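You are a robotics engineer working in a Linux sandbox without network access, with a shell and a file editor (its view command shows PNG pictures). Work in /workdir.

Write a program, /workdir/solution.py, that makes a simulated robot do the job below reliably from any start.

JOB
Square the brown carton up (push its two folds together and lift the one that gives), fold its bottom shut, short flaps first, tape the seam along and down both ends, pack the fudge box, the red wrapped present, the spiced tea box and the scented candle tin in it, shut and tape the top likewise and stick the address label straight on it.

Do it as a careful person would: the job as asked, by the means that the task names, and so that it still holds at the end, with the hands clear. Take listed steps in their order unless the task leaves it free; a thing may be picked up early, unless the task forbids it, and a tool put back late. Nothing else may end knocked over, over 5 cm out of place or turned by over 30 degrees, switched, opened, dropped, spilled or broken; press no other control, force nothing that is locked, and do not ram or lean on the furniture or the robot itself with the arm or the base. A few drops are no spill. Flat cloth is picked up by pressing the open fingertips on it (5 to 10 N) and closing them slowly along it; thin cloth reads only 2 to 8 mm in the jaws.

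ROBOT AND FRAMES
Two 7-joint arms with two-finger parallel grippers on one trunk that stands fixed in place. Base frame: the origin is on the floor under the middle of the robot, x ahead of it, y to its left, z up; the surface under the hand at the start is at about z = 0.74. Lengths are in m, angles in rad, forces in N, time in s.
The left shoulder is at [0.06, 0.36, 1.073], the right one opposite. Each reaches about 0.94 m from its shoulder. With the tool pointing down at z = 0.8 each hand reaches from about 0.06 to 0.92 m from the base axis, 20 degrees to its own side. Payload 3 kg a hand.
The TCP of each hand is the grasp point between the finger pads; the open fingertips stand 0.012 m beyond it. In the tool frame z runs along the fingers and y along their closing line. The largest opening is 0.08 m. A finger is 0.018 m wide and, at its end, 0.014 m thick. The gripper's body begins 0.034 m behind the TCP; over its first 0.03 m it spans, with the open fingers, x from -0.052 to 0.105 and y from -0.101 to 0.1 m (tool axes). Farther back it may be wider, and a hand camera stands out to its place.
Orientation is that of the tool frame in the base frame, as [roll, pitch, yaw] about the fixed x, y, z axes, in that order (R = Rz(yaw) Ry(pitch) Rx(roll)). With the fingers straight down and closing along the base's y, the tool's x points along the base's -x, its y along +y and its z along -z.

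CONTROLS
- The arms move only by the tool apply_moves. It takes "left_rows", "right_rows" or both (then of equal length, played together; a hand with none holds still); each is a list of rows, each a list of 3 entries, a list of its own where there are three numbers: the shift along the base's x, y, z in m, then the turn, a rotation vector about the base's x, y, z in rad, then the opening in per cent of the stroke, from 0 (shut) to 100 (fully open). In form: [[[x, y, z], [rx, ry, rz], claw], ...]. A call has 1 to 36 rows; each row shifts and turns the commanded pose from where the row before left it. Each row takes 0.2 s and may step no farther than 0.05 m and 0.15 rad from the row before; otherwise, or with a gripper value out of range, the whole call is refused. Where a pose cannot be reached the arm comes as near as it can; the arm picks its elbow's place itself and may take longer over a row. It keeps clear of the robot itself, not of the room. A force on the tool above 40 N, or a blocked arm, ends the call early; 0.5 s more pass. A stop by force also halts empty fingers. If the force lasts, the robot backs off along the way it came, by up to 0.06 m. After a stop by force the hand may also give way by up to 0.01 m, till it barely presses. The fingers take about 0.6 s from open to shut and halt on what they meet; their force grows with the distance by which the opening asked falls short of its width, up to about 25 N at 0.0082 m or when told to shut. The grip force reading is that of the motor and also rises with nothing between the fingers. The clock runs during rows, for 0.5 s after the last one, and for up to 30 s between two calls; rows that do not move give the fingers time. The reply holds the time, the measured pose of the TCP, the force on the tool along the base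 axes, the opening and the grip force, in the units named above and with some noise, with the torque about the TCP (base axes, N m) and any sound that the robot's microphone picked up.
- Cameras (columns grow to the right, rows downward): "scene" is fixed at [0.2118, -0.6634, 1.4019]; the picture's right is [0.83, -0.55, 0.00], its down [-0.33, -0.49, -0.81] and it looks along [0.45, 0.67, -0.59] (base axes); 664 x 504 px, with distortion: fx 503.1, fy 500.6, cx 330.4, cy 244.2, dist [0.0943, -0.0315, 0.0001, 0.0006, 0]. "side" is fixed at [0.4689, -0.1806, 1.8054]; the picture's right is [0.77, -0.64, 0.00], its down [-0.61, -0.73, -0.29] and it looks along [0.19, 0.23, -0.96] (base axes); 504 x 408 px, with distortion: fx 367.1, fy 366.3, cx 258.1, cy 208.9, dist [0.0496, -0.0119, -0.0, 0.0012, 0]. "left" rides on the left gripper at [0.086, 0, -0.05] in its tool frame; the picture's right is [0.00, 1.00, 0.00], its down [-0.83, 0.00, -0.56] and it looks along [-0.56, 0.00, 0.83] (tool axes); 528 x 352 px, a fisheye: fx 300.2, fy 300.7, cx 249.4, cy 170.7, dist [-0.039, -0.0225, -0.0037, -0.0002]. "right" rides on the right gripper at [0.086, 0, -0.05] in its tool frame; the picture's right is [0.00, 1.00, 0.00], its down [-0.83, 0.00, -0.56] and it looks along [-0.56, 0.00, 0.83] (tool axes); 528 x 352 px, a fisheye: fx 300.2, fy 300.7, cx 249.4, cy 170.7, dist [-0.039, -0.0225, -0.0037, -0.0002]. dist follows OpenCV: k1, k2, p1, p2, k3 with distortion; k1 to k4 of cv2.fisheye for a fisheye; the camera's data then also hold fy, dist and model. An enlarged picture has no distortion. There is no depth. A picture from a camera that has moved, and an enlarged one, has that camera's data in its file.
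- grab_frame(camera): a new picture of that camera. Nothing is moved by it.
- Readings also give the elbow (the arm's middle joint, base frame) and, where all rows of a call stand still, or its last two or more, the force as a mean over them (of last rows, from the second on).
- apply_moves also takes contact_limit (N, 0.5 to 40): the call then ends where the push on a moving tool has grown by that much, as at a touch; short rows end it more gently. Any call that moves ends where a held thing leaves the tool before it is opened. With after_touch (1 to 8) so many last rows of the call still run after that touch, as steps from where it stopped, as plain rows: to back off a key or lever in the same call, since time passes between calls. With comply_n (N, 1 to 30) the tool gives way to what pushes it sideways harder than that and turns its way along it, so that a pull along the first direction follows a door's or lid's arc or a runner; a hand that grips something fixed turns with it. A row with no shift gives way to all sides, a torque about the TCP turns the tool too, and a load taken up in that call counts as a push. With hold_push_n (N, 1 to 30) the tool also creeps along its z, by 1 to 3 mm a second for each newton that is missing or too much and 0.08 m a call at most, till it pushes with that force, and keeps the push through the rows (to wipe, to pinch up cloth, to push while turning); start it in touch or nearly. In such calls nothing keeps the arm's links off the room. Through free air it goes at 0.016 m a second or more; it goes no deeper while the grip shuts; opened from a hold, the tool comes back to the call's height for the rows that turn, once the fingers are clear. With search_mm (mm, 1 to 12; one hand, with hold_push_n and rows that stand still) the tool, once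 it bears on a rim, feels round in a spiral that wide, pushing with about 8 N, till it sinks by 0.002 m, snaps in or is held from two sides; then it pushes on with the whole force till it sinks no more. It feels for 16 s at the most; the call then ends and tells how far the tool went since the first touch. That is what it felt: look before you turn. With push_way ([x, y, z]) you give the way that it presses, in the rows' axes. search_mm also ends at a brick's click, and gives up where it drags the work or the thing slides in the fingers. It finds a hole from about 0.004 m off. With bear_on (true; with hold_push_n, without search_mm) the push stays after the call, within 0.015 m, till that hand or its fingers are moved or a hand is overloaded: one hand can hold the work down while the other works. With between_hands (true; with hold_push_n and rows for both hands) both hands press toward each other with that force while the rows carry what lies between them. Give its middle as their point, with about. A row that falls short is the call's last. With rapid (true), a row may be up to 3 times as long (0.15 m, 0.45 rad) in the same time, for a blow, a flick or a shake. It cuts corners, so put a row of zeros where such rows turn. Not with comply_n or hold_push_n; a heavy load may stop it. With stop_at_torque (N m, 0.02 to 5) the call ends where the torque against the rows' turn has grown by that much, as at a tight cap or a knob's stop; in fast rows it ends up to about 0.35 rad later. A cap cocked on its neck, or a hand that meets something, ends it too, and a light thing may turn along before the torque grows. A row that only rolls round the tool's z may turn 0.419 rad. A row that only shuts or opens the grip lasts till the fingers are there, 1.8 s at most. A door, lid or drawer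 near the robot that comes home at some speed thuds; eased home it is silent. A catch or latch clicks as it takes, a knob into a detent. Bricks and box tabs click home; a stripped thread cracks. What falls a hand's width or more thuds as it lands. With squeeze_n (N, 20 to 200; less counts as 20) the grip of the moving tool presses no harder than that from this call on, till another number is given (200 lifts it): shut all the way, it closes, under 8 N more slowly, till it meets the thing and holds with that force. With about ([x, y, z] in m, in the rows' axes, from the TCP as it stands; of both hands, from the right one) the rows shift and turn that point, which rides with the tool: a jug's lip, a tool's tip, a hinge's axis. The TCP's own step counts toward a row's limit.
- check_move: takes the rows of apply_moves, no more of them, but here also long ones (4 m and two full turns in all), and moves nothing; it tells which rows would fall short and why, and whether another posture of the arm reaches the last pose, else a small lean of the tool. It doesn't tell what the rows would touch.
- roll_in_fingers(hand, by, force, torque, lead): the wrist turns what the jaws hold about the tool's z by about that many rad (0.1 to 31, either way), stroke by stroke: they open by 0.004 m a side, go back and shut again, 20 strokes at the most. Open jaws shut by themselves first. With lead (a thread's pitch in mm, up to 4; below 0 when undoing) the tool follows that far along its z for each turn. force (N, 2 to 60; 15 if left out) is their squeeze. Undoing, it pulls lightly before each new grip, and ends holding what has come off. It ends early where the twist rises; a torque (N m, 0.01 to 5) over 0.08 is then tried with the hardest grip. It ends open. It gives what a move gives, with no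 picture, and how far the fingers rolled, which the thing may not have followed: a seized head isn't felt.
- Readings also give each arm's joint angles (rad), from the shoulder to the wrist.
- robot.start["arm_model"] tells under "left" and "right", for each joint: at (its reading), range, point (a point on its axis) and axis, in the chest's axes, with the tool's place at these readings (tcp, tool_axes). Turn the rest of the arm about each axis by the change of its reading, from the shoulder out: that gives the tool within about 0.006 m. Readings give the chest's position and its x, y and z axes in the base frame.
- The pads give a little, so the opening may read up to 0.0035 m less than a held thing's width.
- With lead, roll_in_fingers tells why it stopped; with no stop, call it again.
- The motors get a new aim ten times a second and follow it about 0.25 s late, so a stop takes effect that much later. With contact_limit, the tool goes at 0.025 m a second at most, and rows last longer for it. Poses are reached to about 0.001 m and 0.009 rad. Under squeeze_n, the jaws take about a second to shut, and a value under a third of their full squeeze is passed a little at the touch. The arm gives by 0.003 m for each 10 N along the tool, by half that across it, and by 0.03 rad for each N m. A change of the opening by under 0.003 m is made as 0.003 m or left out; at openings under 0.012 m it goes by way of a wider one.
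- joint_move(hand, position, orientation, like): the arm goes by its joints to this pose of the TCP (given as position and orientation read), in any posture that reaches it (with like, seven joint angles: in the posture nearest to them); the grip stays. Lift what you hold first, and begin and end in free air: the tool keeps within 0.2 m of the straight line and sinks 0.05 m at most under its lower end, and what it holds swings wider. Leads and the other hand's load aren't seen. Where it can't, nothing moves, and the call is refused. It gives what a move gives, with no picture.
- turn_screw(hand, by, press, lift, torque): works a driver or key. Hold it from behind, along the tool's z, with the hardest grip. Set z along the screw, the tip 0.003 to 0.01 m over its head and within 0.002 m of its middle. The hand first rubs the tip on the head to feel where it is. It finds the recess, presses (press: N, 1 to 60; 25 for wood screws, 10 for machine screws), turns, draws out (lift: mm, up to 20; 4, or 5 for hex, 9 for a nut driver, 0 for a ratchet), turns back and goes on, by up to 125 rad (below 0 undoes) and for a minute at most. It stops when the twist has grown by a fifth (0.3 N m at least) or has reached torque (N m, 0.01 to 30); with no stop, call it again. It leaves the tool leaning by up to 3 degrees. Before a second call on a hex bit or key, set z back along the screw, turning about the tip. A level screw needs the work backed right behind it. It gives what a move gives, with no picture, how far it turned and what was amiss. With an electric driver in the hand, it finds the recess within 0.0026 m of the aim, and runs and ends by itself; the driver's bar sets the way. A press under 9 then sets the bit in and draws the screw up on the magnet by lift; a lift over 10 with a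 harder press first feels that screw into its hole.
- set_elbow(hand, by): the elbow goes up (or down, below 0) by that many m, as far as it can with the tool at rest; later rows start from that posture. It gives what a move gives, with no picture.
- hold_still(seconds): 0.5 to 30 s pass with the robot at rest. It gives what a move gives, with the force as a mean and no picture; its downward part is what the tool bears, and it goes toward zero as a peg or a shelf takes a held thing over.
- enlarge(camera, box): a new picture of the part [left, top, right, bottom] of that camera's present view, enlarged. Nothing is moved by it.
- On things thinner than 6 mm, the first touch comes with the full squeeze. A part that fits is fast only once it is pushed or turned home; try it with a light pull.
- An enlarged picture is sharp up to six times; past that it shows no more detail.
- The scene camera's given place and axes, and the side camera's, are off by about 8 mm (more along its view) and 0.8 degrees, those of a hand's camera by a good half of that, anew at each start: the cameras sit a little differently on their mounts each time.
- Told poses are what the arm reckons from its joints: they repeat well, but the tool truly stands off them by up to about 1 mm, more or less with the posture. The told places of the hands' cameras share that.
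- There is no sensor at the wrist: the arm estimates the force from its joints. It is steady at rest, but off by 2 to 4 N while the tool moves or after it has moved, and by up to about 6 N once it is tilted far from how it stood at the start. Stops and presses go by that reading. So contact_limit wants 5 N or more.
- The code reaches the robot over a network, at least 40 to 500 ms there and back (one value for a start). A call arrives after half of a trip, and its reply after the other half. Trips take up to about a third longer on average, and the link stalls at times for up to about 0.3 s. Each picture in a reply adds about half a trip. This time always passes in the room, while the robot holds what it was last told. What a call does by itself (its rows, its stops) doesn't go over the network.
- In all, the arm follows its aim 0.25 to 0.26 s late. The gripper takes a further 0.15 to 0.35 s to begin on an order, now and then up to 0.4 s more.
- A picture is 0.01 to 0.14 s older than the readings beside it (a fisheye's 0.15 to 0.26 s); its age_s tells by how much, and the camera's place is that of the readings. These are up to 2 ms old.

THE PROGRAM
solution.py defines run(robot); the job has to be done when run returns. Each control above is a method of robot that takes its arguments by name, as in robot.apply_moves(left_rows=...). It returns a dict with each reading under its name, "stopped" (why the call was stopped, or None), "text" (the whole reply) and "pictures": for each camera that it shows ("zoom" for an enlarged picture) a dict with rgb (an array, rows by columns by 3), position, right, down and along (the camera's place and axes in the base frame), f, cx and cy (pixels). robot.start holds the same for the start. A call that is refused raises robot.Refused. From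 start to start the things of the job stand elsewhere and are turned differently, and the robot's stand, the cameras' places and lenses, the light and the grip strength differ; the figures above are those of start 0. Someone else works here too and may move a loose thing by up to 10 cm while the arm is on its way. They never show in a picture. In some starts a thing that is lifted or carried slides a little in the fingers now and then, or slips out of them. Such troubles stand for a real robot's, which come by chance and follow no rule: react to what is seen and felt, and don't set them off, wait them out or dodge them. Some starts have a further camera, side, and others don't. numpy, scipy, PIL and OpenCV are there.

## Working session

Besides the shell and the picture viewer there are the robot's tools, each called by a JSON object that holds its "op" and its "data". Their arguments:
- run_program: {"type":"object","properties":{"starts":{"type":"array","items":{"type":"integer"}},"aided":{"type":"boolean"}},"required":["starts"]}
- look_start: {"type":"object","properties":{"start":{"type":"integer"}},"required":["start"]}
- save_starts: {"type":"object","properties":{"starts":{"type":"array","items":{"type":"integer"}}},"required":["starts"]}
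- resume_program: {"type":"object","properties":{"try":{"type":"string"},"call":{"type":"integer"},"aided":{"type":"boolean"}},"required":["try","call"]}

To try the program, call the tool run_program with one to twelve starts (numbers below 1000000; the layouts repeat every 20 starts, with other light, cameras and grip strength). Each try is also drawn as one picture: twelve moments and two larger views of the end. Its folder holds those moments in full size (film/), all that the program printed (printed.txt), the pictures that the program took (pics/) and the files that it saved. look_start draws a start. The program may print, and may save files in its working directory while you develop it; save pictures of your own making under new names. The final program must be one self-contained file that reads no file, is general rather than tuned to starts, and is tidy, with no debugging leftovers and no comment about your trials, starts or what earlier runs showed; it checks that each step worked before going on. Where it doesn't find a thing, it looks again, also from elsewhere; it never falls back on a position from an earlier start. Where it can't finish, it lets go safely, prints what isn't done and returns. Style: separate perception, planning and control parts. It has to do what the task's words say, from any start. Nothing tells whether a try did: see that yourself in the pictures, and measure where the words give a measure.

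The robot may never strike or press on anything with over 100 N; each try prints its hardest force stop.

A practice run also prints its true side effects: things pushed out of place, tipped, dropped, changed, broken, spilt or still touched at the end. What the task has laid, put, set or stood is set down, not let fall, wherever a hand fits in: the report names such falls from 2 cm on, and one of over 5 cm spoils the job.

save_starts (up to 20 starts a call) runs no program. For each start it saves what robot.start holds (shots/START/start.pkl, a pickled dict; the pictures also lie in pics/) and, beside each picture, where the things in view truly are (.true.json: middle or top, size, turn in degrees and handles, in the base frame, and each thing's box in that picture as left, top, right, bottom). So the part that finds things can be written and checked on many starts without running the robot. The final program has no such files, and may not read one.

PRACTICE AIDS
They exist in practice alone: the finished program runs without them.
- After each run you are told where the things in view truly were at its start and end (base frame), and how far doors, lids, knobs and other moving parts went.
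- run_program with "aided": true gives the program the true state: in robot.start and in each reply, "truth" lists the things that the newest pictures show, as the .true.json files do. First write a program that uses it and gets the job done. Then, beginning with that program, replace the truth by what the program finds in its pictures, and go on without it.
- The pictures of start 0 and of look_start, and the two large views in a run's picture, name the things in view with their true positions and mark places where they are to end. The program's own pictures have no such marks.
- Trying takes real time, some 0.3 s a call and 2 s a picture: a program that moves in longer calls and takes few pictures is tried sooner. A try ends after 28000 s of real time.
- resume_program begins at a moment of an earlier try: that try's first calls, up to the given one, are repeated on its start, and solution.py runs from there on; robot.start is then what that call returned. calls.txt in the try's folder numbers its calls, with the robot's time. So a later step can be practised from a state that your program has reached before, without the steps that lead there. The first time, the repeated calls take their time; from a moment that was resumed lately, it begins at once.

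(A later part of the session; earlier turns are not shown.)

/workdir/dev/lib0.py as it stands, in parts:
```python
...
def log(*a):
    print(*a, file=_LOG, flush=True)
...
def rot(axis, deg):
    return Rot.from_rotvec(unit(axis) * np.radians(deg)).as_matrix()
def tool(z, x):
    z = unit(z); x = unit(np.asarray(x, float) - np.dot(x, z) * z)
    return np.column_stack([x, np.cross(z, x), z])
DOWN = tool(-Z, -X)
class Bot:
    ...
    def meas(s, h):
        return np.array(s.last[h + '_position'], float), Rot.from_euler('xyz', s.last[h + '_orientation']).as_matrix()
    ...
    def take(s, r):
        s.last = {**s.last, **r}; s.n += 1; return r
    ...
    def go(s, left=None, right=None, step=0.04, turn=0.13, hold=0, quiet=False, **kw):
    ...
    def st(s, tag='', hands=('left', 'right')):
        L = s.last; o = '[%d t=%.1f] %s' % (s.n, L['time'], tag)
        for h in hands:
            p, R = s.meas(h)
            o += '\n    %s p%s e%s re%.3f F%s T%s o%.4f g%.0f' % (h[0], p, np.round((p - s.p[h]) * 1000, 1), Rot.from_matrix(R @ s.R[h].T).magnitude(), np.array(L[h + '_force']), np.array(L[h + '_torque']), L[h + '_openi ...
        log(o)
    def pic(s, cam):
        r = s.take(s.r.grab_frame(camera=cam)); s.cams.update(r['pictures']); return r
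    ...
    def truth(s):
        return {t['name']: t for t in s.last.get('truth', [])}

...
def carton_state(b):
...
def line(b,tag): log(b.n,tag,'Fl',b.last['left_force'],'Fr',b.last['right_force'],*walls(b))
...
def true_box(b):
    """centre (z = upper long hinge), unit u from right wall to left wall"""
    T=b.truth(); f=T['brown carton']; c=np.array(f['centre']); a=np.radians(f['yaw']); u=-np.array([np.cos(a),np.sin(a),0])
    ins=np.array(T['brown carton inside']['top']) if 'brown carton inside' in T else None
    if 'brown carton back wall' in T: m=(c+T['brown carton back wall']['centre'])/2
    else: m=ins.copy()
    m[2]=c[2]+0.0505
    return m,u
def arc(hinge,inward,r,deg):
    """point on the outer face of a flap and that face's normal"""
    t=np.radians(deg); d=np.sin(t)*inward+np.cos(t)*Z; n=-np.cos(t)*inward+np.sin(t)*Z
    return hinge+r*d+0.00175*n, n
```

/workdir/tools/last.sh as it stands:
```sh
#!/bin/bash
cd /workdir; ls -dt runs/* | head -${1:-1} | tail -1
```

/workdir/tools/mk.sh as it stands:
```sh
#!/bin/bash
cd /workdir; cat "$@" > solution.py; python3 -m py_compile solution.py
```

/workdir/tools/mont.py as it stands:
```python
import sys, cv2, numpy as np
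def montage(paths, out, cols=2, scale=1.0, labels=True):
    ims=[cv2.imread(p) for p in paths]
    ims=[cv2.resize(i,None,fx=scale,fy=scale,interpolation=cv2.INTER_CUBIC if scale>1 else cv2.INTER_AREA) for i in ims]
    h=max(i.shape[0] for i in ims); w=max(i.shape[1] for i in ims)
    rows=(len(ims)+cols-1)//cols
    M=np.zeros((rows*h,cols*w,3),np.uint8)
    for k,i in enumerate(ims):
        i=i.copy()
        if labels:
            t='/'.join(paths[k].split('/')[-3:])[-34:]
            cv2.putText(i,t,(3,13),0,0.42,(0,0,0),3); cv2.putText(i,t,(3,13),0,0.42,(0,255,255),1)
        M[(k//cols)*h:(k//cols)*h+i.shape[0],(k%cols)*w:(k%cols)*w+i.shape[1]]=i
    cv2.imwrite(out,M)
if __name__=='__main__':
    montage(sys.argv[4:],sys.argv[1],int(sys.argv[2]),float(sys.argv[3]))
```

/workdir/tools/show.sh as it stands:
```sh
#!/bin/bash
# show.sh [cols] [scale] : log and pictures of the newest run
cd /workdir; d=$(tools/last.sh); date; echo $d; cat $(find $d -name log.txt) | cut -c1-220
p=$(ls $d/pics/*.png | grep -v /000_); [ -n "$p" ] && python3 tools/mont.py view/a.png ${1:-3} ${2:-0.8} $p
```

View /workdir/view/a.png

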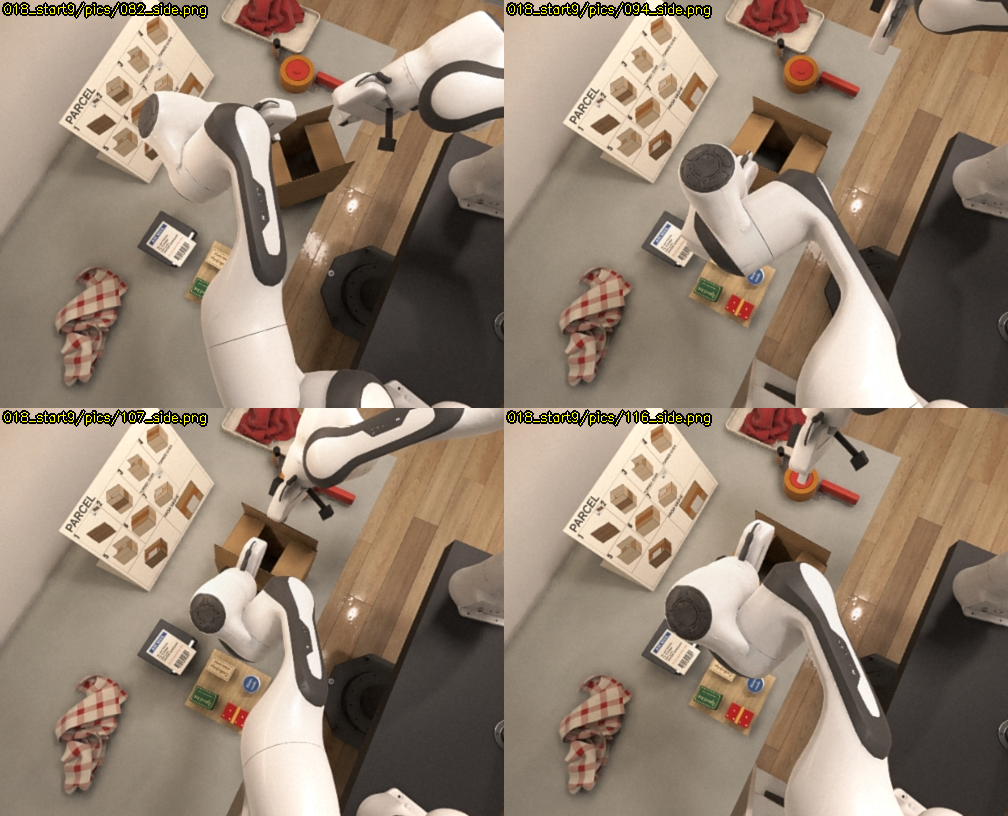

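```bash
cd /workdir; cat > dev/e14.py <<'E'
def run(robot):
    b = Bot(robot); b.g=dict(left=0,right=0)
    b.go(left=([0.6,0.25,1.1],DOWN)); b.pic('side')
    m,u=true_box(b); v=np.cross(Z,u); log(m,u)
    def at(deg,r,off=0):
        s=-1; inward=u; R=tool(inward-Z,-v)
        p,n=arc(m+s*0.10825*u-[0,0,0.004],inward,r,deg)
        y=R[:,1]; sup=0.012*abs(R[:,2]@n)+0.014*abs(y@n)
        return (p+n*(sup+off),R,0)
    p,R,_=at(70,0.03,0.01)
    b.go(right=(p+[-0.05,0,0.1],R)); b.go(right=(p,R))
    for hold in (0,0,3,10,25):
        b.go(right=[at(d,0.03) for d in (80,95,110,122,133)],hold=1); line(b,'fold'); carton_state(b)
        if hold: b.take(robot.hold_still(seconds=hold)); line(b,'held %d'%hold)
        if hold==3: b.pic('right'); b.pic('scene')
        b.go(right=[at(d,0.03,0.003) for d in (122,105,90,70)],hold=2); carton_state(b)
    b.take(robot.hold_still(seconds=15)); carton_state(b)
E
tools/mk.sh dev/lib0.py dev/e14.py; tail -2 runs/018_start9/calls.txt
```

```text
86 177.2 s apply_moves
87 177.7 s grab_frame
```

{"op": "resume_program", "data": {"try": "018_start9", "call": 86, "aided": true}}

```text
start 9: the program ran to its end; ended at 267 s after 20 calls; force stops 14, the hardest at 52 N; side effects: none; picture: runs/019_start9/film.png
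truly, at the start (base frame, m): brown carton middle [0.624, -0.055, 0.742], turned -90.0 degrees; fudge box middle [0.627, 0.199, 0.761], turned -2.0 degrees; brown carton inside top [0.579, -0.055, 0.818], turned -90.0 degrees; red wrapped present middle [0.529, 0.293, 0.763], turned 0.0 degrees; spiced tea box middle [0.629, 0.291, 0.765], turned 3.0 degrees; scented candle tin middle [0.529, 0.199, 0.764], turned -90.0 degrees; address label middle [0.753, 0.21, 0.815], turned -90.0 degrees; brown carton back wall middle [0.624, -0.205, 0.751], turned to 178.0 degrees (shut 90.0, open 0.0); brown carton back top flap middle [0.713, -0.205, 0.751], turned to 0.0 degrees (shut 90.0, open 0.0); brown carton right wall middle [0.624, -0.24, 0.744], turned to 2.0 degrees (shut 90.0, open 0.0); brown carton right top flap middle [0.709, -0.24, 0.744], turned to -0.0 degrees (shut 90.0, open 0.0); plywood mat middle [0.579, 0.245, 0.743], turned -90.0 degrees; brown carton back bottom flap middle [0.535, -0.205, 0.751], turned to 0.0 degrees (shut 90.0, open 0.0); brown carton right bottom flap middle [0.539, -0.24, 0.744], turned to -0.0 degrees (shut 90.0, open 0.0); brown carton front top flap middle [0.713, -0.055, 0.742], turned to 0.0 degrees (shut 90.0, open 0.0); brown carton left wall middle [0.624, -0.02, 0.748], turned to 2.0 degrees (shut 90.0, open 0.0)
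truly, at the end (base frame, m): brown carton middle [0.631, -0.015, 0.866], turned 176.0 degrees; fudge box middle [0.627, 0.2, 0.761], turned -2.0 degrees; brown carton inside top [0.625, -0.091, 0.911], turned 176.0 degrees; red wrapped present middle [0.529, 0.293, 0.763], turned 0.0 degrees; scented candle tin middle [0.529, 0.199, 0.764], turned -90.0 degrees; address label middle [0.763, 0.221, 0.815], turned -97.0 degrees; brown carton right bottom flap middle [0.548, -0.087, 0.922], turned to 77.4 degrees (shut 90.0, open 0.0); brown carton right wall middle [0.511, -0.083, 0.866], turned to 87.5 degrees (shut 90.0, open 0.0); brown carton front bottom flap middle [0.631, -0.015, 0.955], turned to 0.8 degrees (shut 90.0, open 0.0); brown carton back bottom flap middle [0.613, -0.167, 0.955], turned to 0.8 degrees (shut 90.0, open 0.0); brown carton back wall middle [0.613, -0.167, 0.866], turned to 92.5 degrees (shut 90.0, open 0.0); brown carton right top flap middle [0.511, -0.083, 0.782], turned to 0.4 degrees (shut 90.0, open 0.0); brown carton left bottom flap middle [0.698, -0.095, 0.926], turned to 71.0 degrees (shut 90.0, open 0.0); brown carton front top flap middle [0.631, -0.015, 0.778], turned to 0.8 degrees (shut 90.0, open 0.0); brown carton back top flap middle [0.613, -0.167, 0.778], turned to 0.9 degrees (shut 90.0, open 0.0); brown carton left wall middle [0.734, -0.1, 0.866], turned to 87.5 degrees (shut 90.0, open 0.0)
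truly, parts that move: brown carton back wall turns from 90 (shut) to 0 (open) degrees: 178 at the start, 90.3 to 178 on the way, 92.5 at the end; brown carton back top flap turns from 90 (shut) to 0 (open) degrees: 0 at the start, -1.3 to 1.6 on the way, 0.9 at the end; brown carton right wall turns from 90 (shut) to 0 (open) degrees: 2 at the start, 2 to 89.7 on the way, 87.5 at the end; brown carton right top flap turns from 90 (shut) to 0 (open) degrees: -0 at the start, -0 to 0.4 on the way, 0.4 at the end; brown carton back bottom flap turns from 90 (shut) to 0 (open) degrees: 0 at the start, 0 to 12 on the way, 0.8 at the end; brown carton right bottom flap turns from 90 (shut) to 0 (open) degrees: -0 at the start, -0 to 123.8 on the way, 77.4 at the end; brown carton front top flap turns from 90 (shut) to 0 (open) degrees: 0 at the start, 0 to 2.3 on the way, 0.8 at the end; brown carton left wall turns from 90 (shut) to 0 (open) degrees: 2 at the start, 2 to 89.7 on the way, 87.5 at the end
```

```bash
cd /workdir; tools/show.sh 3 0.8
```

```text
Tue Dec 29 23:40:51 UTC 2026
runs/019_start9
[ 0.6155 -0.086   0.9165] [ 0.9962 -0.0872 -0.    ]
  STOP 5 stopped in row 6 (right hand): the force on the tool passed its limit at 40 N (the readings are from after the stop); the commanded pose is now the measured one
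5 fold Fl [2.6, 1.4, 0.6] Fr [1.7, -3.9, 7.0] [87.5] [0.635, -0.01, 0.867] 90 175.0
    C[0.635, -0.01, 0.867] yaw175.0 tilt90 bW=92.5 bb=0.8 bt=0.4 fb=0.9 ft=1.8 lb=71.0 rW=87.5 rb=121.0 rt=0.4
    C[0.625, -0.012, 0.866] yaw176.0 tilt90 bW=92.5 bb=0.8 bt=1.3 fb=0.9 ft=0.9 lb=71.0 rW=87.5 rb=77.4 rt=0.4
  STOP 7 stopped in row 6 (right hand): the force on the tool passed its limit at 47 N (the readings are from after the stop); the commanded pose is now the measured one
7 fold Fl [2.0, 0.1, -0.6] Fr [1.9, -2.0, 6.0] [87.5] [0.638, -0.012, 0.867] 90 175.0
    C[0.638, -0.012, 0.867] yaw175.0 tilt90 bW=92.5 bb=0.8 bt=0.4 fb=0.8 ft=1.7 lb=71.0 rW=87.5 rb=121.8 rt=0.4
    C[0.628, -0.013, 0.866] yaw176.0 tilt90 bW=92.5 bb=0.8 bt=1.2 fb=0.8 ft=0.8 lb=71.0 rW=87.5 rb=77.4 rt=0.4
  STOP 9 stopped in row 6 (right hand): the force on the tool passed its limit at 49 N (the readings are from after the stop); the commanded pose is now the measured one
9 fold Fl [0.5, 0.2, -0.9] Fr [2.4, -2.7, 8.4] [87.5] [0.639, -0.012, 0.867] 90 175.0
    C[0.639, -0.012, 0.867] yaw175.0 tilt90 bW=92.5 bb=0.8 bt=-0.0 fb=0.8 ft=2.3 lb=71.0 rW=87.5 rb=123.3 rt=0.4
10 held 3 Fl [1.9, -0.7, -1.5] Fr [1.3, -3.2, 8.3] [87.5] [0.639, -0.012, 0.866] 90 175.0
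    C[0.629, -0.015, 0.866] yaw176.0 tilt90 bW=92.5 bb=0.8 bt=1.4 fb=0.8 ft=0.4 lW=87.5 lb=71.0 rW=87.5 rb=77.4 rt=0.4
  STOP 14 stopped in row 6 (right hand): the force on the tool passed its limit at 50 N (the readings are from after the stop); the commanded pose is now the measured one
14 fold Fl [2.1, -0.7, -1.6] Fr [0.1, -4.1, 6.9] [87.5] [0.639, -0.014, 0.867] 90 176.0
    C[0.639, -0.014, 0.867] yaw176.0 tilt90 bW=92.5 bb=0.8 bt=0.2 fb=0.8 ft=1.5 lW=87.5 lb=71.0 rW=87.5 rb=122.9 rt=0.4
15 held 10 Fl [1.7, -1.2, -1.3] Fr [0.3, -4.5, 7.3] [87.5] [0.639, -0.014, 0.867] 90 176.0
    C[0.63, -0.014, 0.866] yaw176.0 tilt90 bW=92.5 bb=0.8 bt=1.0 fb=0.8 ft=0.7 lW=87.5 lb=71.0 rW=87.5 rb=77.4 rt=0.4
  STOP 17 stopped in row 6 (right hand): the force on the tool passed its limit at 51 N (the readings are from after the stop); the commanded pose is now the measured one
17 fold Fl [1.9, -0.3, -0.9] Fr [0.0, -1.7, 5.8] [87.5] [0.64, -0.014, 0.866] 90 176.0
    C[0.64, -0.014, 0.866] yaw176.0 tilt90 bW=92.5 bb=0.8 bt=0.3 fb=0.8 ft=1.3 lW=87.5 lb=71.0 rW=87.5 rb=123.8 rt=0.4
18 held 25 Fl [2.4, 0.3, -1.1] Fr [-0.2, -2.3, 6.0] [87.5] [0.64, -0.014, 0.866] 90 176.0
    C[0.631, -0.015, 0.866] yaw176.0 tilt90 bW=92.5 bb=0.8 bt=0.9 fb=0.8 ft=0.8 lW=87.5 lb=71.0 rW=87.5 rb=77.4 rt=0.4
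    C[0.631, -0.015, 0.866] yaw176.0 tilt90 bW=92.5 bb=0.8 bt=0.9 fb=0.8 ft=0.8 lW=87.5 lb=71.0 rW=87.5 rb=77.4 rt=0.4
```

```bash
cd /workdir; cat >> dev/lib0.py <<'E'
FL=0.075
def tip_pose(hinge,inward,deg,side,lean=18,overlap=0.018,off=0,g=70):
    """side=+1: finger outside, folding in; side=-1: finger inside, spreading"""
    t=np.radians(deg); d=np.sin(t)*inward+np.cos(t)*Z; n=-np.cos(t)*inward+np.sin(t)*Z
    l=np.radians(lean); w=np.cos(l)*Z-np.sin(l)*inward; out=-np.cos(l)*inward-np.sin(l)*Z
    if side*(deg+lean)<0: tip=hinge+FL*d+side*out*(0.0108+off)-w*overlap
    else: tip=hinge+(FL-overlap)*d+side*n*(0.0108+off)
    return (tip+0.004*w,tool(-w,out),g)
def hinge_of(m,u,name):
    v=np.cross(Z,u)
    return dict(A=(m+0.07425*v,-v),B=(m-0.07425*v,v),N=(m-0.10925*u-[0,0,0.004],u),F=(m+0.10925*u-[0,0,0.004],-u))[name]
def sweep(m,u,name,a0,a1,side,**k):
    h,i=hinge_of(m,u,name); return [tip_pose(h,i,a,side,**k) for a in np.linspace(a0,a1,int(abs(a1-a0)/12)+2)]
def above(pose,dz): return (pose[0]+[0,0,dz],)+tuple(pose[1:])
def carry(b,target,yaw):
    m,u=true_box(b); v=np.cross(Z,u)
    R=tool(-Z,-u); p=m+0.07425*v+[0,0,0.062]
    b.go(left=(p+[0,0,0.08],R,40)); b.go(left=(p,)); b.go(left=(None,None,0),hold=2)
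    u=rot(Z,yaw)@X; v=np.cross(Z,u); q=np.array([*target,p[2]])+0.07425*v
    b.go(left=[(p+[0,0,0.02],),(q+[0,0,0.02],tool(-Z,-u)),(q,)],step=0.02,turn=0.08); b.go(left=(None,None,40),hold=2)
    b.go(left=(q+[0,0,0.08],))
E
cat > dev/e15.py <<'E'
def run(robot):
    b = Bot(robot); b.g=dict(left=0,right=0)
    b.go(right=(b.p['right']+[-0.03,0,0.12],)); b.go(right=([0.5,-0.35,1.1],tool(-Z,-Y))); b.pic('side')
    carry(b,(0.60,-0.11),-30); b.go(left=([0.6,0.15,1.12],tool(-Z,Y))); b.pic('side'); carton_state(b)
    m,u=true_box(b); v=np.cross(Z,u); log(m,u)
    A=sweep(m,u,'A',0,0,-1,off=0.006)[0]; B=sweep(m,u,'B',0,0,-1,off=0.006)[0]
    b.go(left=above(A,0.05),right=above(B,0.05)); b.go(left=A,right=B); b.st('inside')
    last=0
    for a in (-45,-90,-110,-130):
        r=b.go(left=sweep(m,u,'A',last,a,-1),right=sweep(m,u,'B',last,a,-1)); line(b,a); carton_state(b); last=a
        if r['stopped']: break
    b.pic('side')
    b.go(left=sweep(m,u,'A',last,-50,-1,off=0.003),right=sweep(m,u,'B',last,-50,-1,off=0.003)); carton_state(b)
    b.go(left=(b.p['left']+[0,0.05,0.1],),right=(b.p['right']+[0,-0.05,0.1],)); b.pic('side'); carton_state(b)
E
tools/mk.sh dev/lib0.py dev/e15.py; tail -1 runs/019_start9/calls.txt
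```

```text
106 266.5 s hold_still
```

{"op": "resume_program", "data": {"try": "019_start9", "call": 92, "aided": true}}

```text
start 9: the program ran to its end; ended at 230 s after 21 calls; force stops 1, the hardest at 40 N; side effects: none; picture: runs/020_start9/film.png
truly, at the start (base frame, m): brown carton middle [0.624, -0.055, 0.742], turned -90.0 degrees; fudge box middle [0.627, 0.199, 0.761], turned -2.0 degrees; brown carton inside top [0.579, -0.055, 0.818], turned -90.0 degrees; red wrapped present middle [0.529, 0.293, 0.763], turned 0.0 degrees; spiced tea box middle [0.629, 0.291, 0.765], turned 3.0 degrees; scented candle tin middle [0.529, 0.199, 0.764], turned -90.0 degrees; address label middle [0.753, 0.21, 0.815], turned -90.0 degrees; brown carton back wall middle [0.624, -0.205, 0.751], turned to 178.0 degrees (shut 90.0, open 0.0); brown carton back top flap middle [0.713, -0.205, 0.751], turned to 0.0 degrees (shut 90.0, open 0.0); brown carton right wall middle [0.624, -0.24, 0.744], turned to 2.0 degrees (shut 90.0, open 0.0); brown carton right top flap middle [0.709, -0.24, 0.744], turned to -0.0 degrees (shut 90.0, open 0.0); plywood mat middle [0.579, 0.245, 0.743], turned -90.0 degrees; brown carton back bottom flap middle [0.535, -0.205, 0.751], turned to 0.0 degrees (shut 90.0, open 0.0); brown carton right bottom flap middle [0.539, -0.24, 0.744], turned to -0.0 degrees (shut 90.0, open 0.0); brown carton front top flap middle [0.713, -0.055, 0.742], turned to 0.0 degrees (shut 90.0, open 0.0); brown carton left wall middle [0.624, -0.02, 0.748], turned to 2.0 degrees (shut 90.0, open 0.0)
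truly, at the end (base frame, m): brown carton middle [0.64, -0.048, 0.866], turned 151.0 degrees; fudge box middle [0.627, 0.2, 0.761], turned -2.0 degrees; brown carton inside top [0.603, -0.115, 0.911], turned 151.0 degrees; red wrapped present middle [0.529, 0.293, 0.763], turned 0.0 degrees; spiced tea box middle [0.629, 0.291, 0.765], turned 3.0 degrees; scented candle tin middle [0.529, 0.199, 0.764], turned -90.0 degrees; address label middle [0.763, 0.221, 0.815], turned -97.0 degrees; brown carton front bottom flap middle [0.658, -0.017, 0.929], turned to -72.1 degrees (shut 90.0, open 0.0); brown carton back bottom flap middle [0.539, -0.209, 0.929], turned to -71.2 degrees (shut 90.0, open 0.0); brown carton back wall middle [0.557, -0.178, 0.866], turned to 93.8 degrees (shut 90.0, open 0.0); brown carton left bottom flap middle [0.666, -0.148, 0.926], turned to 70.9 degrees (shut 90.0, open 0.0); brown carton right bottom flap middle [0.532, -0.078, 0.922], turned to 77.2 degrees (shut 90.0, open 0.0); brown carton right wall middle [0.501, -0.058, 0.866], turned to 86.2 degrees (shut 90.0, open 0.0); brown carton left wall middle [0.696, -0.168, 0.866], turned to 86.2 degrees (shut 90.0, open 0.0); brown carton front top flap middle [0.64, -0.049, 0.778], turned to 0.9 degrees (shut 90.0, open 0.0); brown carton back top flap middle [0.557, -0.177, 0.778], turned to 0.6 degrees (shut 90.0, open 0.0)
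truly, parts that move: brown carton back wall turns from 90 (shut) to 0 (open) degrees: 178 at the start, 92.5 to 178 on the way, 93.8 at the end; brown carton back top flap turns from 90 (shut) to 0 (open) degrees: 0 at the start, 0 to 1.8 on the way, 0.6 at the end; brown carton right wall turns from 90 (shut) to 0 (open) degrees: 2 at the start, 2 to 87.5 on the way, 86.2 at the end; brown carton right top flap turns from 90 (shut) to 0 (open) degrees: -0 at the start, -0 to 0.4 on the way, 0.4 at the end; brown carton back bottom flap turns from 90 (shut) to 0 (open) degrees: 0 at the start, -130.8 to 0.8 on the way, -71.2 at the end; brown carton right bottom flap turns from 90 (shut) to 0 (open) degrees: -0 at the start, -0 to 121 on the way, 77.2 at the end; brown carton front top flap turns from 90 (shut) to 0 (open) degrees: 0 at the start, 0 to 1.8 on the way, 0.9 at the end; brown carton left wall turns from 90 (shut) to 0 (open) degrees: 2 at the start, 2 to 87.3 on the way, 86.2 at the end
```

```bash
cd /workdir; tools/show.sh 2 1
```

```text
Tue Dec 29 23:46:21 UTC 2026
runs/020_start9
    C[0.64, -0.048, 0.866] yaw150.0 tilt90 bW=92.5 bb=0.7 bt=1.3 fb=0.1 lb=71.0 rW=87.5 rb=77.3
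[ 0.599  -0.113   0.9165] [ 0.866 -0.5   -0.   ]
[13 t=215.8] inside
    l p[ 0.6252 -0.0661  0.9836] e[-0.8  0.2  0.2] re0.003 F[ 1.6 -0.6  1.9] T[ 0.11  0.2  -0.12] o0.0563 g0
    r p[ 0.5714 -0.1597  0.9838] e[-0.6  0.   0.4] re0.007 F[-3.9 -0.8  1.5] T[ 0.13 -0.34 -0.11] o0.0558 g0
14 -45 Fl [-2.1, -5.6, 4.1] Fr [-0.3, 5.5, 6.0] [87.4] [0.64, -0.049, 0.866] 90 150.0
    C[0.64, -0.049, 0.866] yaw150.0 tilt90 bW=92.6 bb=-42.3 bt=1.8 fb=-43.0 ft=0.8 lb=70.9 rW=87.4 rb=77.3 rt=0.4
15 -90 Fl [0.0, -4.4, 3.3] Fr [-0.9, 3.2, 5.9] [87.4] [0.64, -0.049, 0.866] 90 150.0
    C[0.64, -0.049, 0.866] yaw150.0 tilt90 bW=92.6 bb=-89.6 bt=1.2 fb=-90.6 ft=1.2 lb=70.9 rW=87.4 rb=77.3 rt=0.4
16 -110 Fl [1.2, -3.9, 7.1] Fr [-5.0, 0.8, 5.2] [87.3] [0.64, -0.048, 0.866] 90 150.0
    C[0.64, -0.048, 0.866] yaw150.0 tilt90 bW=92.7 bb=-108.1 bt=0.7 fb=-108.3 ft=1.5 lb=70.9 rW=87.3 rb=77.3 rt=0.4
17 -130 Fl [1.4, 1.1, 6.6] Fr [-3.1, -1.2, 7.9] [87.3] [0.64, -0.048, 0.866] 90 150.0
    C[0.64, -0.048, 0.866] yaw150.0 tilt90 bW=92.7 bb=-130.8 bt=0.6 fb=-132.5 ft=1.4 lb=70.9 rW=87.3 rb=77.2 rt=0.4
    C[0.64, -0.048, 0.866] yaw151.0 tilt90 bW=93.8 bb=-71.2 bt=0.6 fb=-72.1 ft=0.9 lW=86.2 lb=70.9 rW=86.2 rb=77.2
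    C[0.64, -0.048, 0.866] yaw151.0 tilt90 bW=93.8 bb=-71.2 bt=0.6 fb=-72.1 ft=0.9 lW=86.2 lb=70.9 rW=86.2 rb=77.2
```

View /workdir/view/a.png

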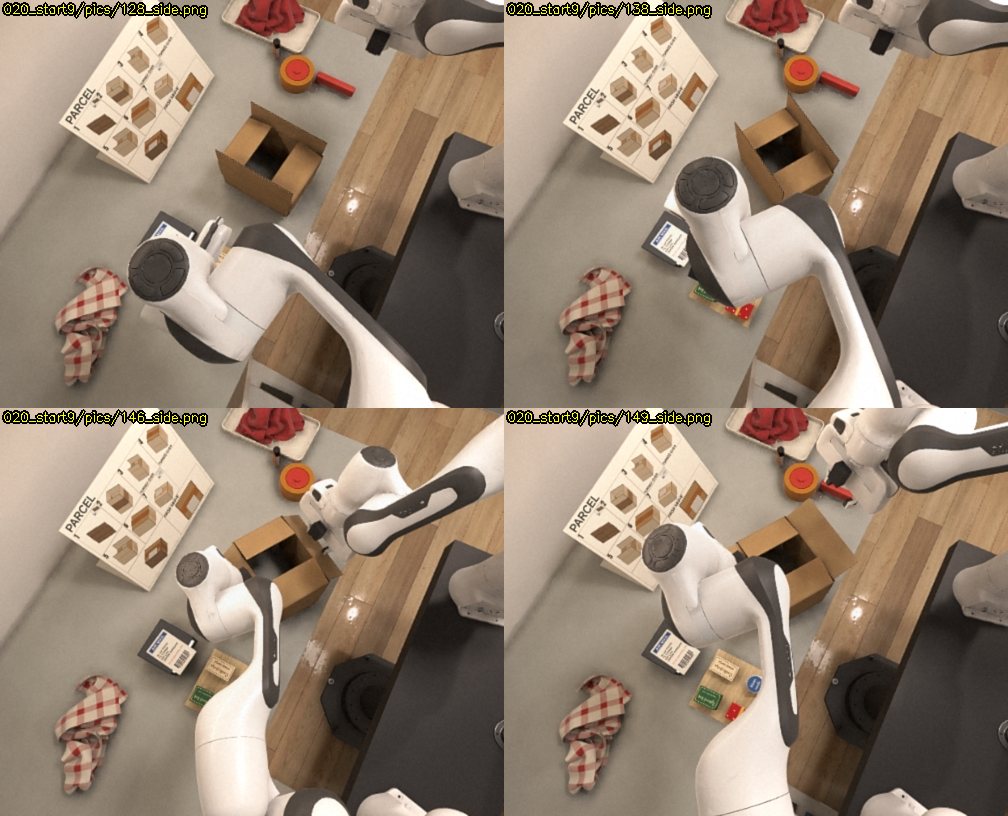

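```bash
cd /workdir; cat > dev/e16.py <<'E'
def run(robot):
    b = Bot(robot); b.g=dict(left=70,right=70)
    b.pic('side'); m,u=true_box(b); v=np.cross(Z,u); log(m,u)
    RH=tool(-Z,-v); H=m-0.036*v
    A=sweep(m,u,'A',-72,-72,1,off=0.008)[0]
    b.go(right=(H+[0,0,0.06],RH,0),left=above(A,0.08),hold=2); 
    for dz in (-0.01,-0.025,-0.034,-0.038,-0.042):
        b.go(right=(H+[0,0,dz],),step=0.01,hold=1); line(b,'H %.3f'%dz); carton_state(b)
        if b.last['right_force'][2]>16: break
    b.go(left=A); last=-72
    for a in (-40,0,25,50):
        r=b.go(left=sweep(m,u,'A',last,a,1,lean=25)); line(b,a); carton_state(b); last=a
        if r['stopped']: return
    b.pic('side'); b.pic('left')
    b.go(right=(H+[0,0,0.05]-0.015*v,),step=0.02); line(b,'H up'); carton_state(b)
    B=sweep(m,u,'B',-72,-72,1,off=0.008)[0]
    b.go(right=above(B,0.05),left=sweep(m,u,'A',50,93,1,lean=25)); line(b,'A shut'); carton_state(b)
    b.go(right=B); last=-72
    for a in (-40,0,25,50,75,92):
        r=b.go(right=sweep(m,u,'B',last,a,1,lean=25)); line(b,a); carton_state(b); last=a
        if r['stopped']: return
    b.pic('side')
    b.go(left=sweep(m,u,'A',90,30,1,lean=25),right=sweep(m,u,'B',90,30,1,lean=25)); carton_state(b)
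    b.go(left=(b.p['left']+[0,0.05,0.1],),right=(b.p['right']+[0,-0.05,0.1],)); b.pic('side'); carton_state(b)
E
tools/mk.sh dev/lib0.py dev/e16.py; tail -2 runs/020_start9/calls.txt
```

```text
112 228.9 s apply_moves
113 229.4 s grab_frame
```

{"op": "resume_program", "data": {"try": "020_start9", "call": 112, "aided": true}}

```text
start 9: the program ran to its end; ended at 273 s after 27 calls; force stops 0; side effects: none; picture: runs/021_start9/film.png
truly, at the start (base frame, m): brown carton middle [0.624, -0.055, 0.742], turned -90.0 degrees; fudge box middle [0.627, 0.199, 0.761], turned -2.0 degrees; brown carton inside top [0.579, -0.055, 0.818], turned -90.0 degrees; red wrapped present middle [0.529, 0.293, 0.763], turned 0.0 degrees; spiced tea box middle [0.629, 0.291, 0.765], turned 3.0 degrees; scented candle tin middle [0.529, 0.199, 0.764], turned -90.0 degrees; address label middle [0.753, 0.21, 0.815], turned -90.0 degrees; brown carton back wall middle [0.624, -0.205, 0.751], turned to 178.0 degrees (shut 90.0, open 0.0); brown carton back top flap middle [0.713, -0.205, 0.751], turned to 0.0 degrees (shut 90.0, open 0.0); brown carton right wall middle [0.624, -0.24, 0.744], turned to 2.0 degrees (shut 90.0, open 0.0); brown carton right top flap middle [0.709, -0.24, 0.744], turned to -0.0 degrees (shut 90.0, open 0.0); plywood mat middle [0.579, 0.245, 0.743], turned -90.0 degrees; brown carton back bottom flap middle [0.535, -0.205, 0.751], turned to 0.0 degrees (shut 90.0, open 0.0); brown carton right bottom flap middle [0.539, -0.24, 0.744], turned to -0.0 degrees (shut 90.0, open 0.0); brown carton front top flap middle [0.713, -0.055, 0.742], turned to 0.0 degrees (shut 90.0, open 0.0); brown carton left wall middle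 [0.624, -0.02, 0.748], turned to 2.0 degrees (shut 90.0, open 0.0)
truly, at the end (base frame, m): brown carton middle [0.64, -0.049, 0.866], turned 149.0 degrees; fudge box middle [0.627, 0.2, 0.761], turned -2.0 degrees; brown carton inside top [0.6, -0.115, 0.911], turned 149.0 degrees; red wrapped present middle [0.529, 0.293, 0.763], turned 0.0 degrees; spiced tea box middle [0.629, 0.291, 0.765], turned 3.0 degrees; scented candle tin middle [0.529, 0.199, 0.764], turned -90.0 degrees; address label middle [0.763, 0.221, 0.815], turned -97.0 degrees; brown carton back bottom flap middle [0.537, -0.209, 0.93], turned to -71.1 degrees (shut 90.0, open 0.0); brown carton front bottom flap middle [0.658, -0.018, 0.929], turned to -72.1 degrees (shut 90.0, open 0.0); brown carton left bottom flap middle [0.663, -0.151, 0.926], turned to 71.1 degrees (shut 90.0, open 0.0); brown carton right bottom flap middle [0.532, -0.077, 0.922], turned to 77.3 degrees (shut 90.0, open 0.0); brown carton back wall middle [0.555, -0.178, 0.866], turned to 92.7 degrees (shut 90.0, open 0.0); brown carton left wall middle [0.694, -0.171, 0.866], turned to 87.3 degrees (shut 90.0, open 0.0); brown carton right wall middle [0.501, -0.057, 0.866], turned to 87.3 degrees (shut 90.0, open 0.0); brown carton back top flap middle [0.555, -0.178, 0.778], turned to 0.0 degrees (shut 90.0, open 0.0); brown carton front top flap middle [0.639, -0.051, 0.778], turned to 2.1 degrees (shut 90.0, open 0.0)
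truly, parts that move: brown carton back wall turns from 90 (shut) to 0 (open) degrees: 178 at the start, 92.5 to 178 on the way, 92.7 at the end; brown carton back top flap turns from 90 (shut) to 0 (open) degrees: 0 at the start, -0.1 to 1.8 on the way, 0 at the end; brown carton right wall turns from 90 (shut) to 0 (open) degrees: 2 at the start, 2 to 87.5 on the way, 87.3 at the end; brown carton right top flap turns from 90 (shut) to 0 (open) degrees: -0 at the start, -0 to 0.4 on the way, 0.4 at the end; brown carton back bottom flap turns from 90 (shut) to 0 (open) degrees: 0 at the start, -130.8 to 0.8 on the way, -71.1 at the end; brown carton right bottom flap turns from 90 (shut) to 0 (open) degrees: -0 at the start, -0 to 98.3 on the way, 77.3 at the end; brown carton front top flap turns from 90 (shut) to 0 (open) degrees: 0 at the start, -0.2 to 4.2 on the way, 2.1 at the end; brown carton left wall turns from 90 (shut) to 0 (open) degrees: 2 at the start, 2 to 87.5 on the way, 87.3 at the end
```

```bash
cd /workdir; tools/show.sh 3 0.9
```

```text
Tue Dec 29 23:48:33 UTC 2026
runs/021_start9
[ 0.5985 -0.113   0.9165] [ 0.8746 -0.4848 -0.    ]
3 H -0.010 Fl [2.1, -1.9, 0.6] Fr [-2.3, -2.3, 1.5] [86.2] [0.64, -0.048, 0.866] 90 151.0
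    C[0.64, -0.048, 0.866] yaw151.0 tilt90 bW=93.8 bb=-71.2 bt=0.6 fb=-72.1 ft=0.9 lW=86.2 lb=70.9 rW=86.2 rb=77.2
4 H -0.025 Fl [2.1, -1.9, 0.5] Fr [-1.0, -1.1, 1.5] [86.2] [0.64, -0.048, 0.866] 90 151.0
    C[0.64, -0.048, 0.866] yaw151.0 tilt90 bW=93.8 bb=-71.2 bt=0.6 fb=-72.1 ft=0.9 lW=86.2 lb=82.0 rW=86.2 rb=82.1
5 H -0.034 Fl [2.0, -1.7, 0.4] Fr [-2.7, 0.3, 4.5] [87.4] [0.637, -0.047, 0.866] 90 151.0
    C[0.637, -0.047, 0.866] yaw151.0 tilt90 bW=92.6 bb=-76.4 bt=0.6 fb=-72.1 ft=0.9 lW=87.4 lb=88.3 rW=87.4 rb=88.4
6 H -0.038 Fl [2.0, -1.6, 0.4] Fr [-3.0, 0.3, 8.2] [87.4] [0.638, -0.047, 0.866] 90 151.0
    C[0.638, -0.047, 0.866] yaw151.0 tilt90 bW=92.6 bb=-79.0 bt=0.4 fb=-72.1 ft=1.0 lW=87.4 lb=90.4 rW=87.4 rb=91.1
7 H -0.042 Fl [2.0, -1.7, 0.4] Fr [-2.0, 1.6, 11.3] [87.4] [0.638, -0.047, 0.866] 90 151.0
    C[0.638, -0.047, 0.866] yaw151.0 tilt90 bW=92.6 bb=-81.0 bt=0.4 fb=-72.1 ft=1.0 lW=87.4 lb=95.3 rW=87.4 rb=97.1
9 -40 Fl [2.3, 0.1, 0.6] Fr [-3.4, 0.5, 9.0] [87.4] [0.637, -0.048, 0.866] 90 151.0
    C[0.637, -0.048, 0.866] yaw151.0 tilt90 bW=92.6 bb=-81.5 bt=1.4 fb=-72.1 ft=0.2 lW=87.4 lb=96.6 rW=87.4 rb=98.1
10 0 Fl [0.7, 0.0, -1.9] Fr [-3.0, 0.5, 8.7] [87.4] [0.637, -0.048, 0.866] 90 151.0
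    C[0.637, -0.048, 0.866] yaw151.0 tilt90 bW=92.6 bb=-81.5 bt=1.4 fb=-72.1 ft=0.2 lW=87.4 lb=96.6 rW=87.4 rb=98.2
11 25 Fl [-0.2, 1.9, 0.0] Fr [-3.8, 0.4, 9.3] [87.4] [0.637, -0.048, 0.866] 90 151.0
    C[0.637, -0.048, 0.866] yaw151.0 tilt90 bW=92.6 bb=-81.5 bt=1.4 fb=-72.1 ft=0.2 lW=87.4 lb=96.6 rW=87.4 rb=98.2
12 50 Fl [1.4, -0.8, -0.5] Fr [-3.8, 0.3, 9.6] [87.4] [0.637, -0.048, 0.866] 90 151.0
    C[0.637, -0.048, 0.866] yaw151.0 tilt90 bW=92.6 bb=-81.5 bt=1.3 fb=-72.1 ft=0.3 lW=87.4 lb=96.6 rW=87.4 rb=98.3
15 H up Fl [1.7, -0.3, -0.6] Fr [-3.1, -0.6, 1.7] [87.4] [0.637, -0.048, 0.866] 90 151.0
    C[0.637, -0.048, 0.866] yaw151.0 tilt90 bW=92.6 bb=-71.2 bt=1.8 fb=-72.0 ft=0.3 lW=87.4 lb=71.1 rW=87.4 rb=77.3
16 A shut Fl [1.5, -1.4, 0.9] Fr [-2.4, 0.3, 1.7] [87.4] [0.636, -0.057, 0.866] 90 149.0
    C[0.636, -0.057, 0.866] yaw149.0 tilt90 bW=92.6 bb=-71.1 bt=1.6 fb=-75.6 ft=0.2 lW=87.4 lb=90.1 rW=87.4 rb=90.4
18 -40 Fl [1.5, -2.0, 1.6] Fr [-4.1, -0.3, 0.0] [87.4] [0.637, -0.054, 0.866] 90 149.0
    C[0.637, -0.054, 0.866] yaw149.0 tilt90 bW=92.6 bb=-71.2 bt=0.0 fb=-75.2 ft=0.8 lW=87.4 lb=90.3 rW=87.4 rb=90.6
19 0 Fl [1.6, -2.6, 0.7] Fr [-3.6, -0.3, 1.0] [87.4] [0.637, -0.054, 0.866] 90 149.0
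    C[0.637, -0.054, 0.866] yaw149.0 tilt90 bW=92.6 bb=-71.2 bt=0.0 fb=-75.2 ft=0.8 lW=87.4 lb=90.3 rW=87.4 rb=90.6
20 25 Fl [1.7, -2.8, 1.0] Fr [-6.4, 0.5, 0.9] [87.4] [0.637, -0.054, 0.866] 90 149.0
    C[0.637, -0.054, 0.866] yaw149.0 tilt90 bW=92.6 bb=-71.2 bt=0.0 fb=-75.2 ft=0.8 lW=87.4 lb=90.3 rW=87.4 rb=90.6
21 50 Fl [1.7, -2.7, 1.0] Fr [-1.9, -0.5, 1.9] [87.4] [0.637, -0.054, 0.866] 90 149.0
    C[0.637, -0.054, 0.866] yaw149.0 tilt90 bW=92.6 bb=-71.2 bt=0.0 fb=-75.2 ft=0.8 lW=87.4 lb=90.3 rW=87.4 rb=90.6
22 75 Fl [5.0, 1.6, -2.0] Fr [-5.1, -5.5, 8.7] [87.4] [0.638, -0.053, 0.866] 89 149.0
    C[0.638, -0.053, 0.866] yaw149.0 tilt89 bW=92.6 bb=-71.1 bt=0.0 fb=-77.4 ft=1.0 lW=87.4 lb=92.9 rW=87.4 rb=93.2
23 92 Fl [9.0, 5.6, -14.0] Fr [-11.7, -11.9, 20.8] [87.4] [0.64, -0.049, 0.866] 90 149.0
    C[0.64, -0.049, 0.866] yaw149.0 tilt90 bW=92.6 bb=-71.2 bt=0.0 fb=-83.2 ft=4.2 lW=87.4 lb=96.8 rW=87.4 rb=97.3
    C[0.64, -0.049, 0.866] yaw149.0 tilt90 bW=92.7 bb=-71.1 bt=0.0 fb=-72.1 ft=2.1 lW=87.3 lb=71.1 rW=87.3 rb=77.3
    C[0.64, -0.049, 0.866] yaw149.0 tilt90 bW=92.7 bb=-71.1 bt=0.0 fb=-72.1 ft=2.1 lW=87.3 lb=71.1 rW=87.3 rb=77.3
```

View /workdir/view/a.png

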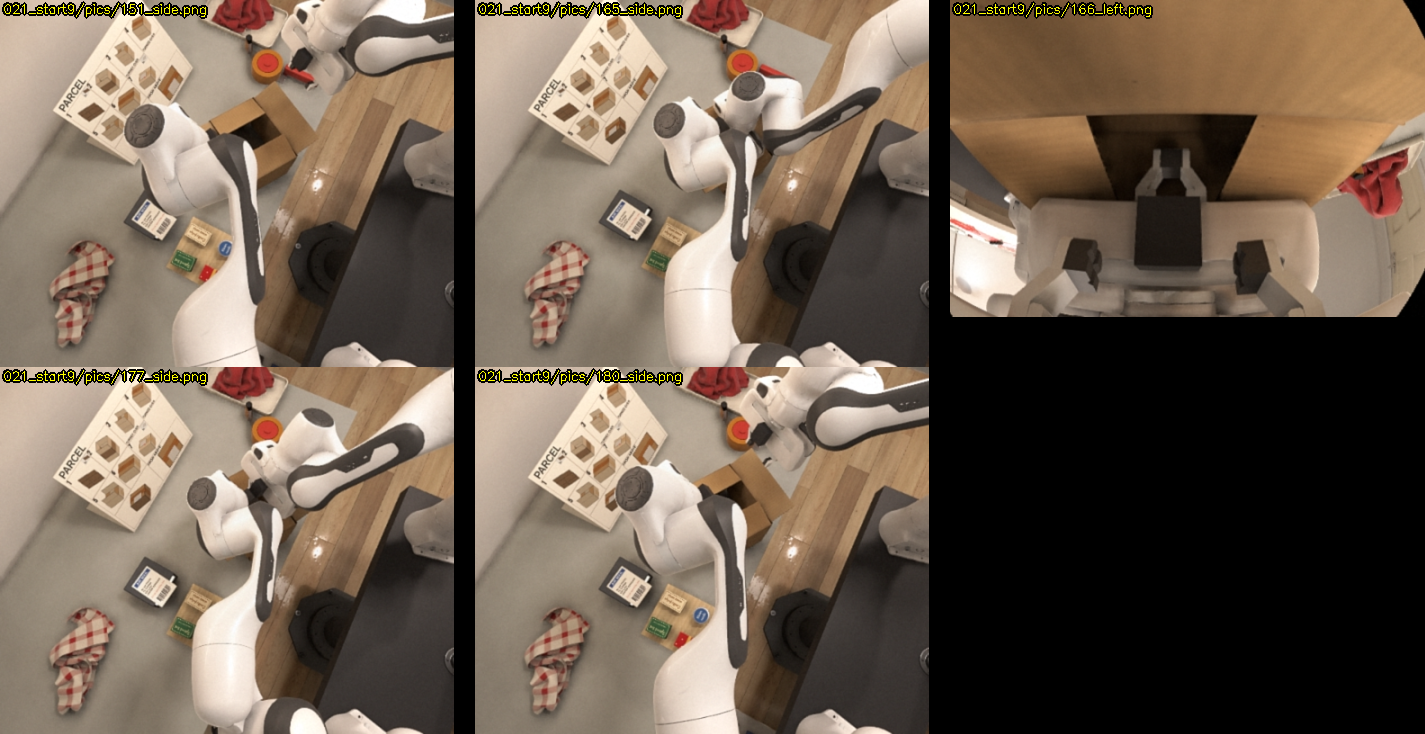

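```bash
cd /workdir; sed -i 's/m+0.07425\*v,-v),B=(m-0.07425\*v,v),N=(m-0.10925\*u-\[0,0,0.004\],u),F=(m+0.10925\*u/m+0.0768*v,-v),B=(m-0.0768*v,v),N=(m-0.1118*u-[0,0,0.004],u),F=(m+0.1118*u/; s/m+0.07425\*v+/m+0.0768*v+/; s/)+0.07425\*v/)+0.0768*v/' dev/lib0.py; grep -n "0.0768" dev/lib0.py | cut -c1-150
cat > dev/e17.py <<'E'
def run(robot):
    b = Bot(robot); b.g=dict(left=70,right=0)
    b.pic('side'); m,u=true_box(b); v=np.cross(Z,u); log(m,u); b.st()
    log([t for n,t in b.truth().items() if 'front bottom' in n])
    b.pic('left')
    h,i=hinge_of(m,u,'A')
    for a in (-72,-66,-60,-54,-48,-40):
        b.go(left=tip_pose(h,i,a,1,lean=25),step=0.005); line(b,a); carton_state(b); d=b.meas('left')[0]-h; log(d@v,d[2])
        if a in (-66,-54): b.pic('left')
E
tools/mk.sh dev/lib0.py dev/e17.py; sed -n 113,123p runs/021_start9/calls.txt
```

```text
159:    return dict(A=(m+0.0768*v,-v),B=(m-0.0768*v,v),N=(m-0.1118*u-[0,0,0.004],u),F=(m+0.1118*u-[0,0,0.004],-u))[name]
165:    R=tool(-Z,-u); p=m+0.0768*v+[0,0,0.062]
167:    u=rot(Z,yaw)@X; v=np.cross(Z,u); q=np.array([*target,p[2]])+0.0768*v
113 229.4 s grab_frame
114 232.0 s apply_moves
115 234.5 s apply_moves
116 236.2 s apply_moves
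117 237.6 s apply_moves
118 239.0 s apply_moves
119 240.4 s apply_moves
120 241.8 s apply_moves
121 243.7 s apply_moves
122 245.7 s apply_moves
123 247.5 s apply_moves
```

{"op": "resume_program", "data": {"try": "021_start9", "call": 120, "aided": true}}

```text
start 9: the program ran to its end; ended at 254 s after 10 calls; force stops 0; side effects: parcel back bottom is still touched; parcel left bottom is still touched; parcel right bottom is still touched; picture: runs/022_start9/film.png
truly, at the start (base frame, m): brown carton middle [0.624, -0.055, 0.742], turned -90.0 degrees; fudge box middle [0.627, 0.199, 0.761], turned -2.0 degrees; brown carton inside top [0.579, -0.055, 0.818], turned -90.0 degrees; red wrapped present middle [0.529, 0.293, 0.763], turned 0.0 degrees; spiced tea box middle [0.629, 0.291, 0.765], turned 3.0 degrees; scented candle tin middle [0.529, 0.199, 0.764], turned -90.0 degrees; address label middle [0.753, 0.21, 0.815], turned -90.0 degrees; brown carton back wall middle [0.624, -0.205, 0.751], turned to 178.0 degrees (shut 90.0, open 0.0); brown carton back top flap middle [0.713, -0.205, 0.751], turned to 0.0 degrees (shut 90.0, open 0.0); brown carton right wall middle [0.624, -0.24, 0.744], turned to 2.0 degrees (shut 90.0, open 0.0); brown carton right top flap middle [0.709, -0.24, 0.744], turned to -0.0 degrees (shut 90.0, open 0.0); plywood mat middle [0.579, 0.245, 0.743], turned -90.0 degrees; brown carton back bottom flap middle [0.535, -0.205, 0.751], turned to 0.0 degrees (shut 90.0, open 0.0); brown carton right bottom flap middle [0.539, -0.24, 0.744], turned to -0.0 degrees (shut 90.0, open 0.0); brown carton front top flap middle [0.713, -0.055, 0.742], turned to 0.0 degrees (shut 90.0, open 0.0);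 brown carton left wall middle [0.624, -0.02, 0.748], turned to 2.0 degrees (shut 90.0, open 0.0)
truly, at the end (base frame, m): brown carton middle [0.637, -0.048, 0.866], turned 151.0 degrees; fudge box middle [0.627, 0.2, 0.761], turned -2.0 degrees; brown carton inside top [0.6, -0.115, 0.911], turned 151.0 degrees; red wrapped present middle [0.529, 0.293, 0.763], turned 0.0 degrees; spiced tea box middle [0.629, 0.291, 0.765], turned 3.0 degrees; scented candle tin middle [0.529, 0.199, 0.764], turned -90.0 degrees; address label middle [0.763, 0.221, 0.815], turned -97.0 degrees; brown carton front bottom flap middle [0.655, -0.016, 0.929], turned to -72.1 degrees (shut 90.0, open 0.0); brown carton back wall middle [0.556, -0.179, 0.866], turned to 92.6 degrees (shut 90.0, open 0.0); brown carton left bottom flap middle [0.662, -0.148, 0.909], turned to 96.6 degrees (shut 90.0, open 0.0); brown carton right bottom flap middle [0.531, -0.078, 0.908], turned to 98.2 degrees (shut 90.0, open 0.0); brown carton back bottom flap middle [0.538, -0.212, 0.923], turned to -81.4 degrees (shut 90.0, open 0.0); brown carton back top flap middle [0.557, -0.178, 0.778], turned to 1.3 degrees (shut 90.0, open 0.0); brown carton left wall middle [0.694, -0.168, 0.866], turned to 87.4 degrees (shut 90.0, open 0.0); brown carton right wall middle [0.499, -0.059, 0.866], turned to 87.4 degrees (shut 90.0, open 0.0); brown carton front top flap middle [0.637, -0.048, 0.778], turned to 0.2 degrees (shut 90.0, open 0.0)
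truly, parts that move: brown carton back wall turns from 90 (shut) to 0 (open) degrees: 178 at the start, 92.6 to 178 on the way, 92.6 at the end; brown carton back top flap turns from 90 (shut) to 0 (open) degrees: 0 at the start, 0 to 1.8 on the way, 1.3 at the end; brown carton right wall turns from 90 (shut) to 0 (open) degrees: 2 at the start, 2 to 87.4 on the way, 87.4 at the end; brown carton right top flap turns from 90 (shut) to 0 (open) degrees: -0 at the start, -0 to 0.4 on the way, 0.4 at the end; brown carton back bottom flap turns from 90 (shut) to 0 (open) degrees: 0 at the start, -81.4 to 0 on the way, -81.4 at the end; brown carton right bottom flap turns from 90 (shut) to 0 (open) degrees: -0 at the start, -0 to 98.2 on the way, 98.2 at the end; brown carton front top flap turns from 90 (shut) to 0 (open) degrees: 0 at the start, -0.2 to 1 on the way, 0.2 at the end; brown carton left wall turns from 90 (shut) to 0 (open) degrees: 2 at the start, 2 to 87.4 on the way, 87.4 at the end
```

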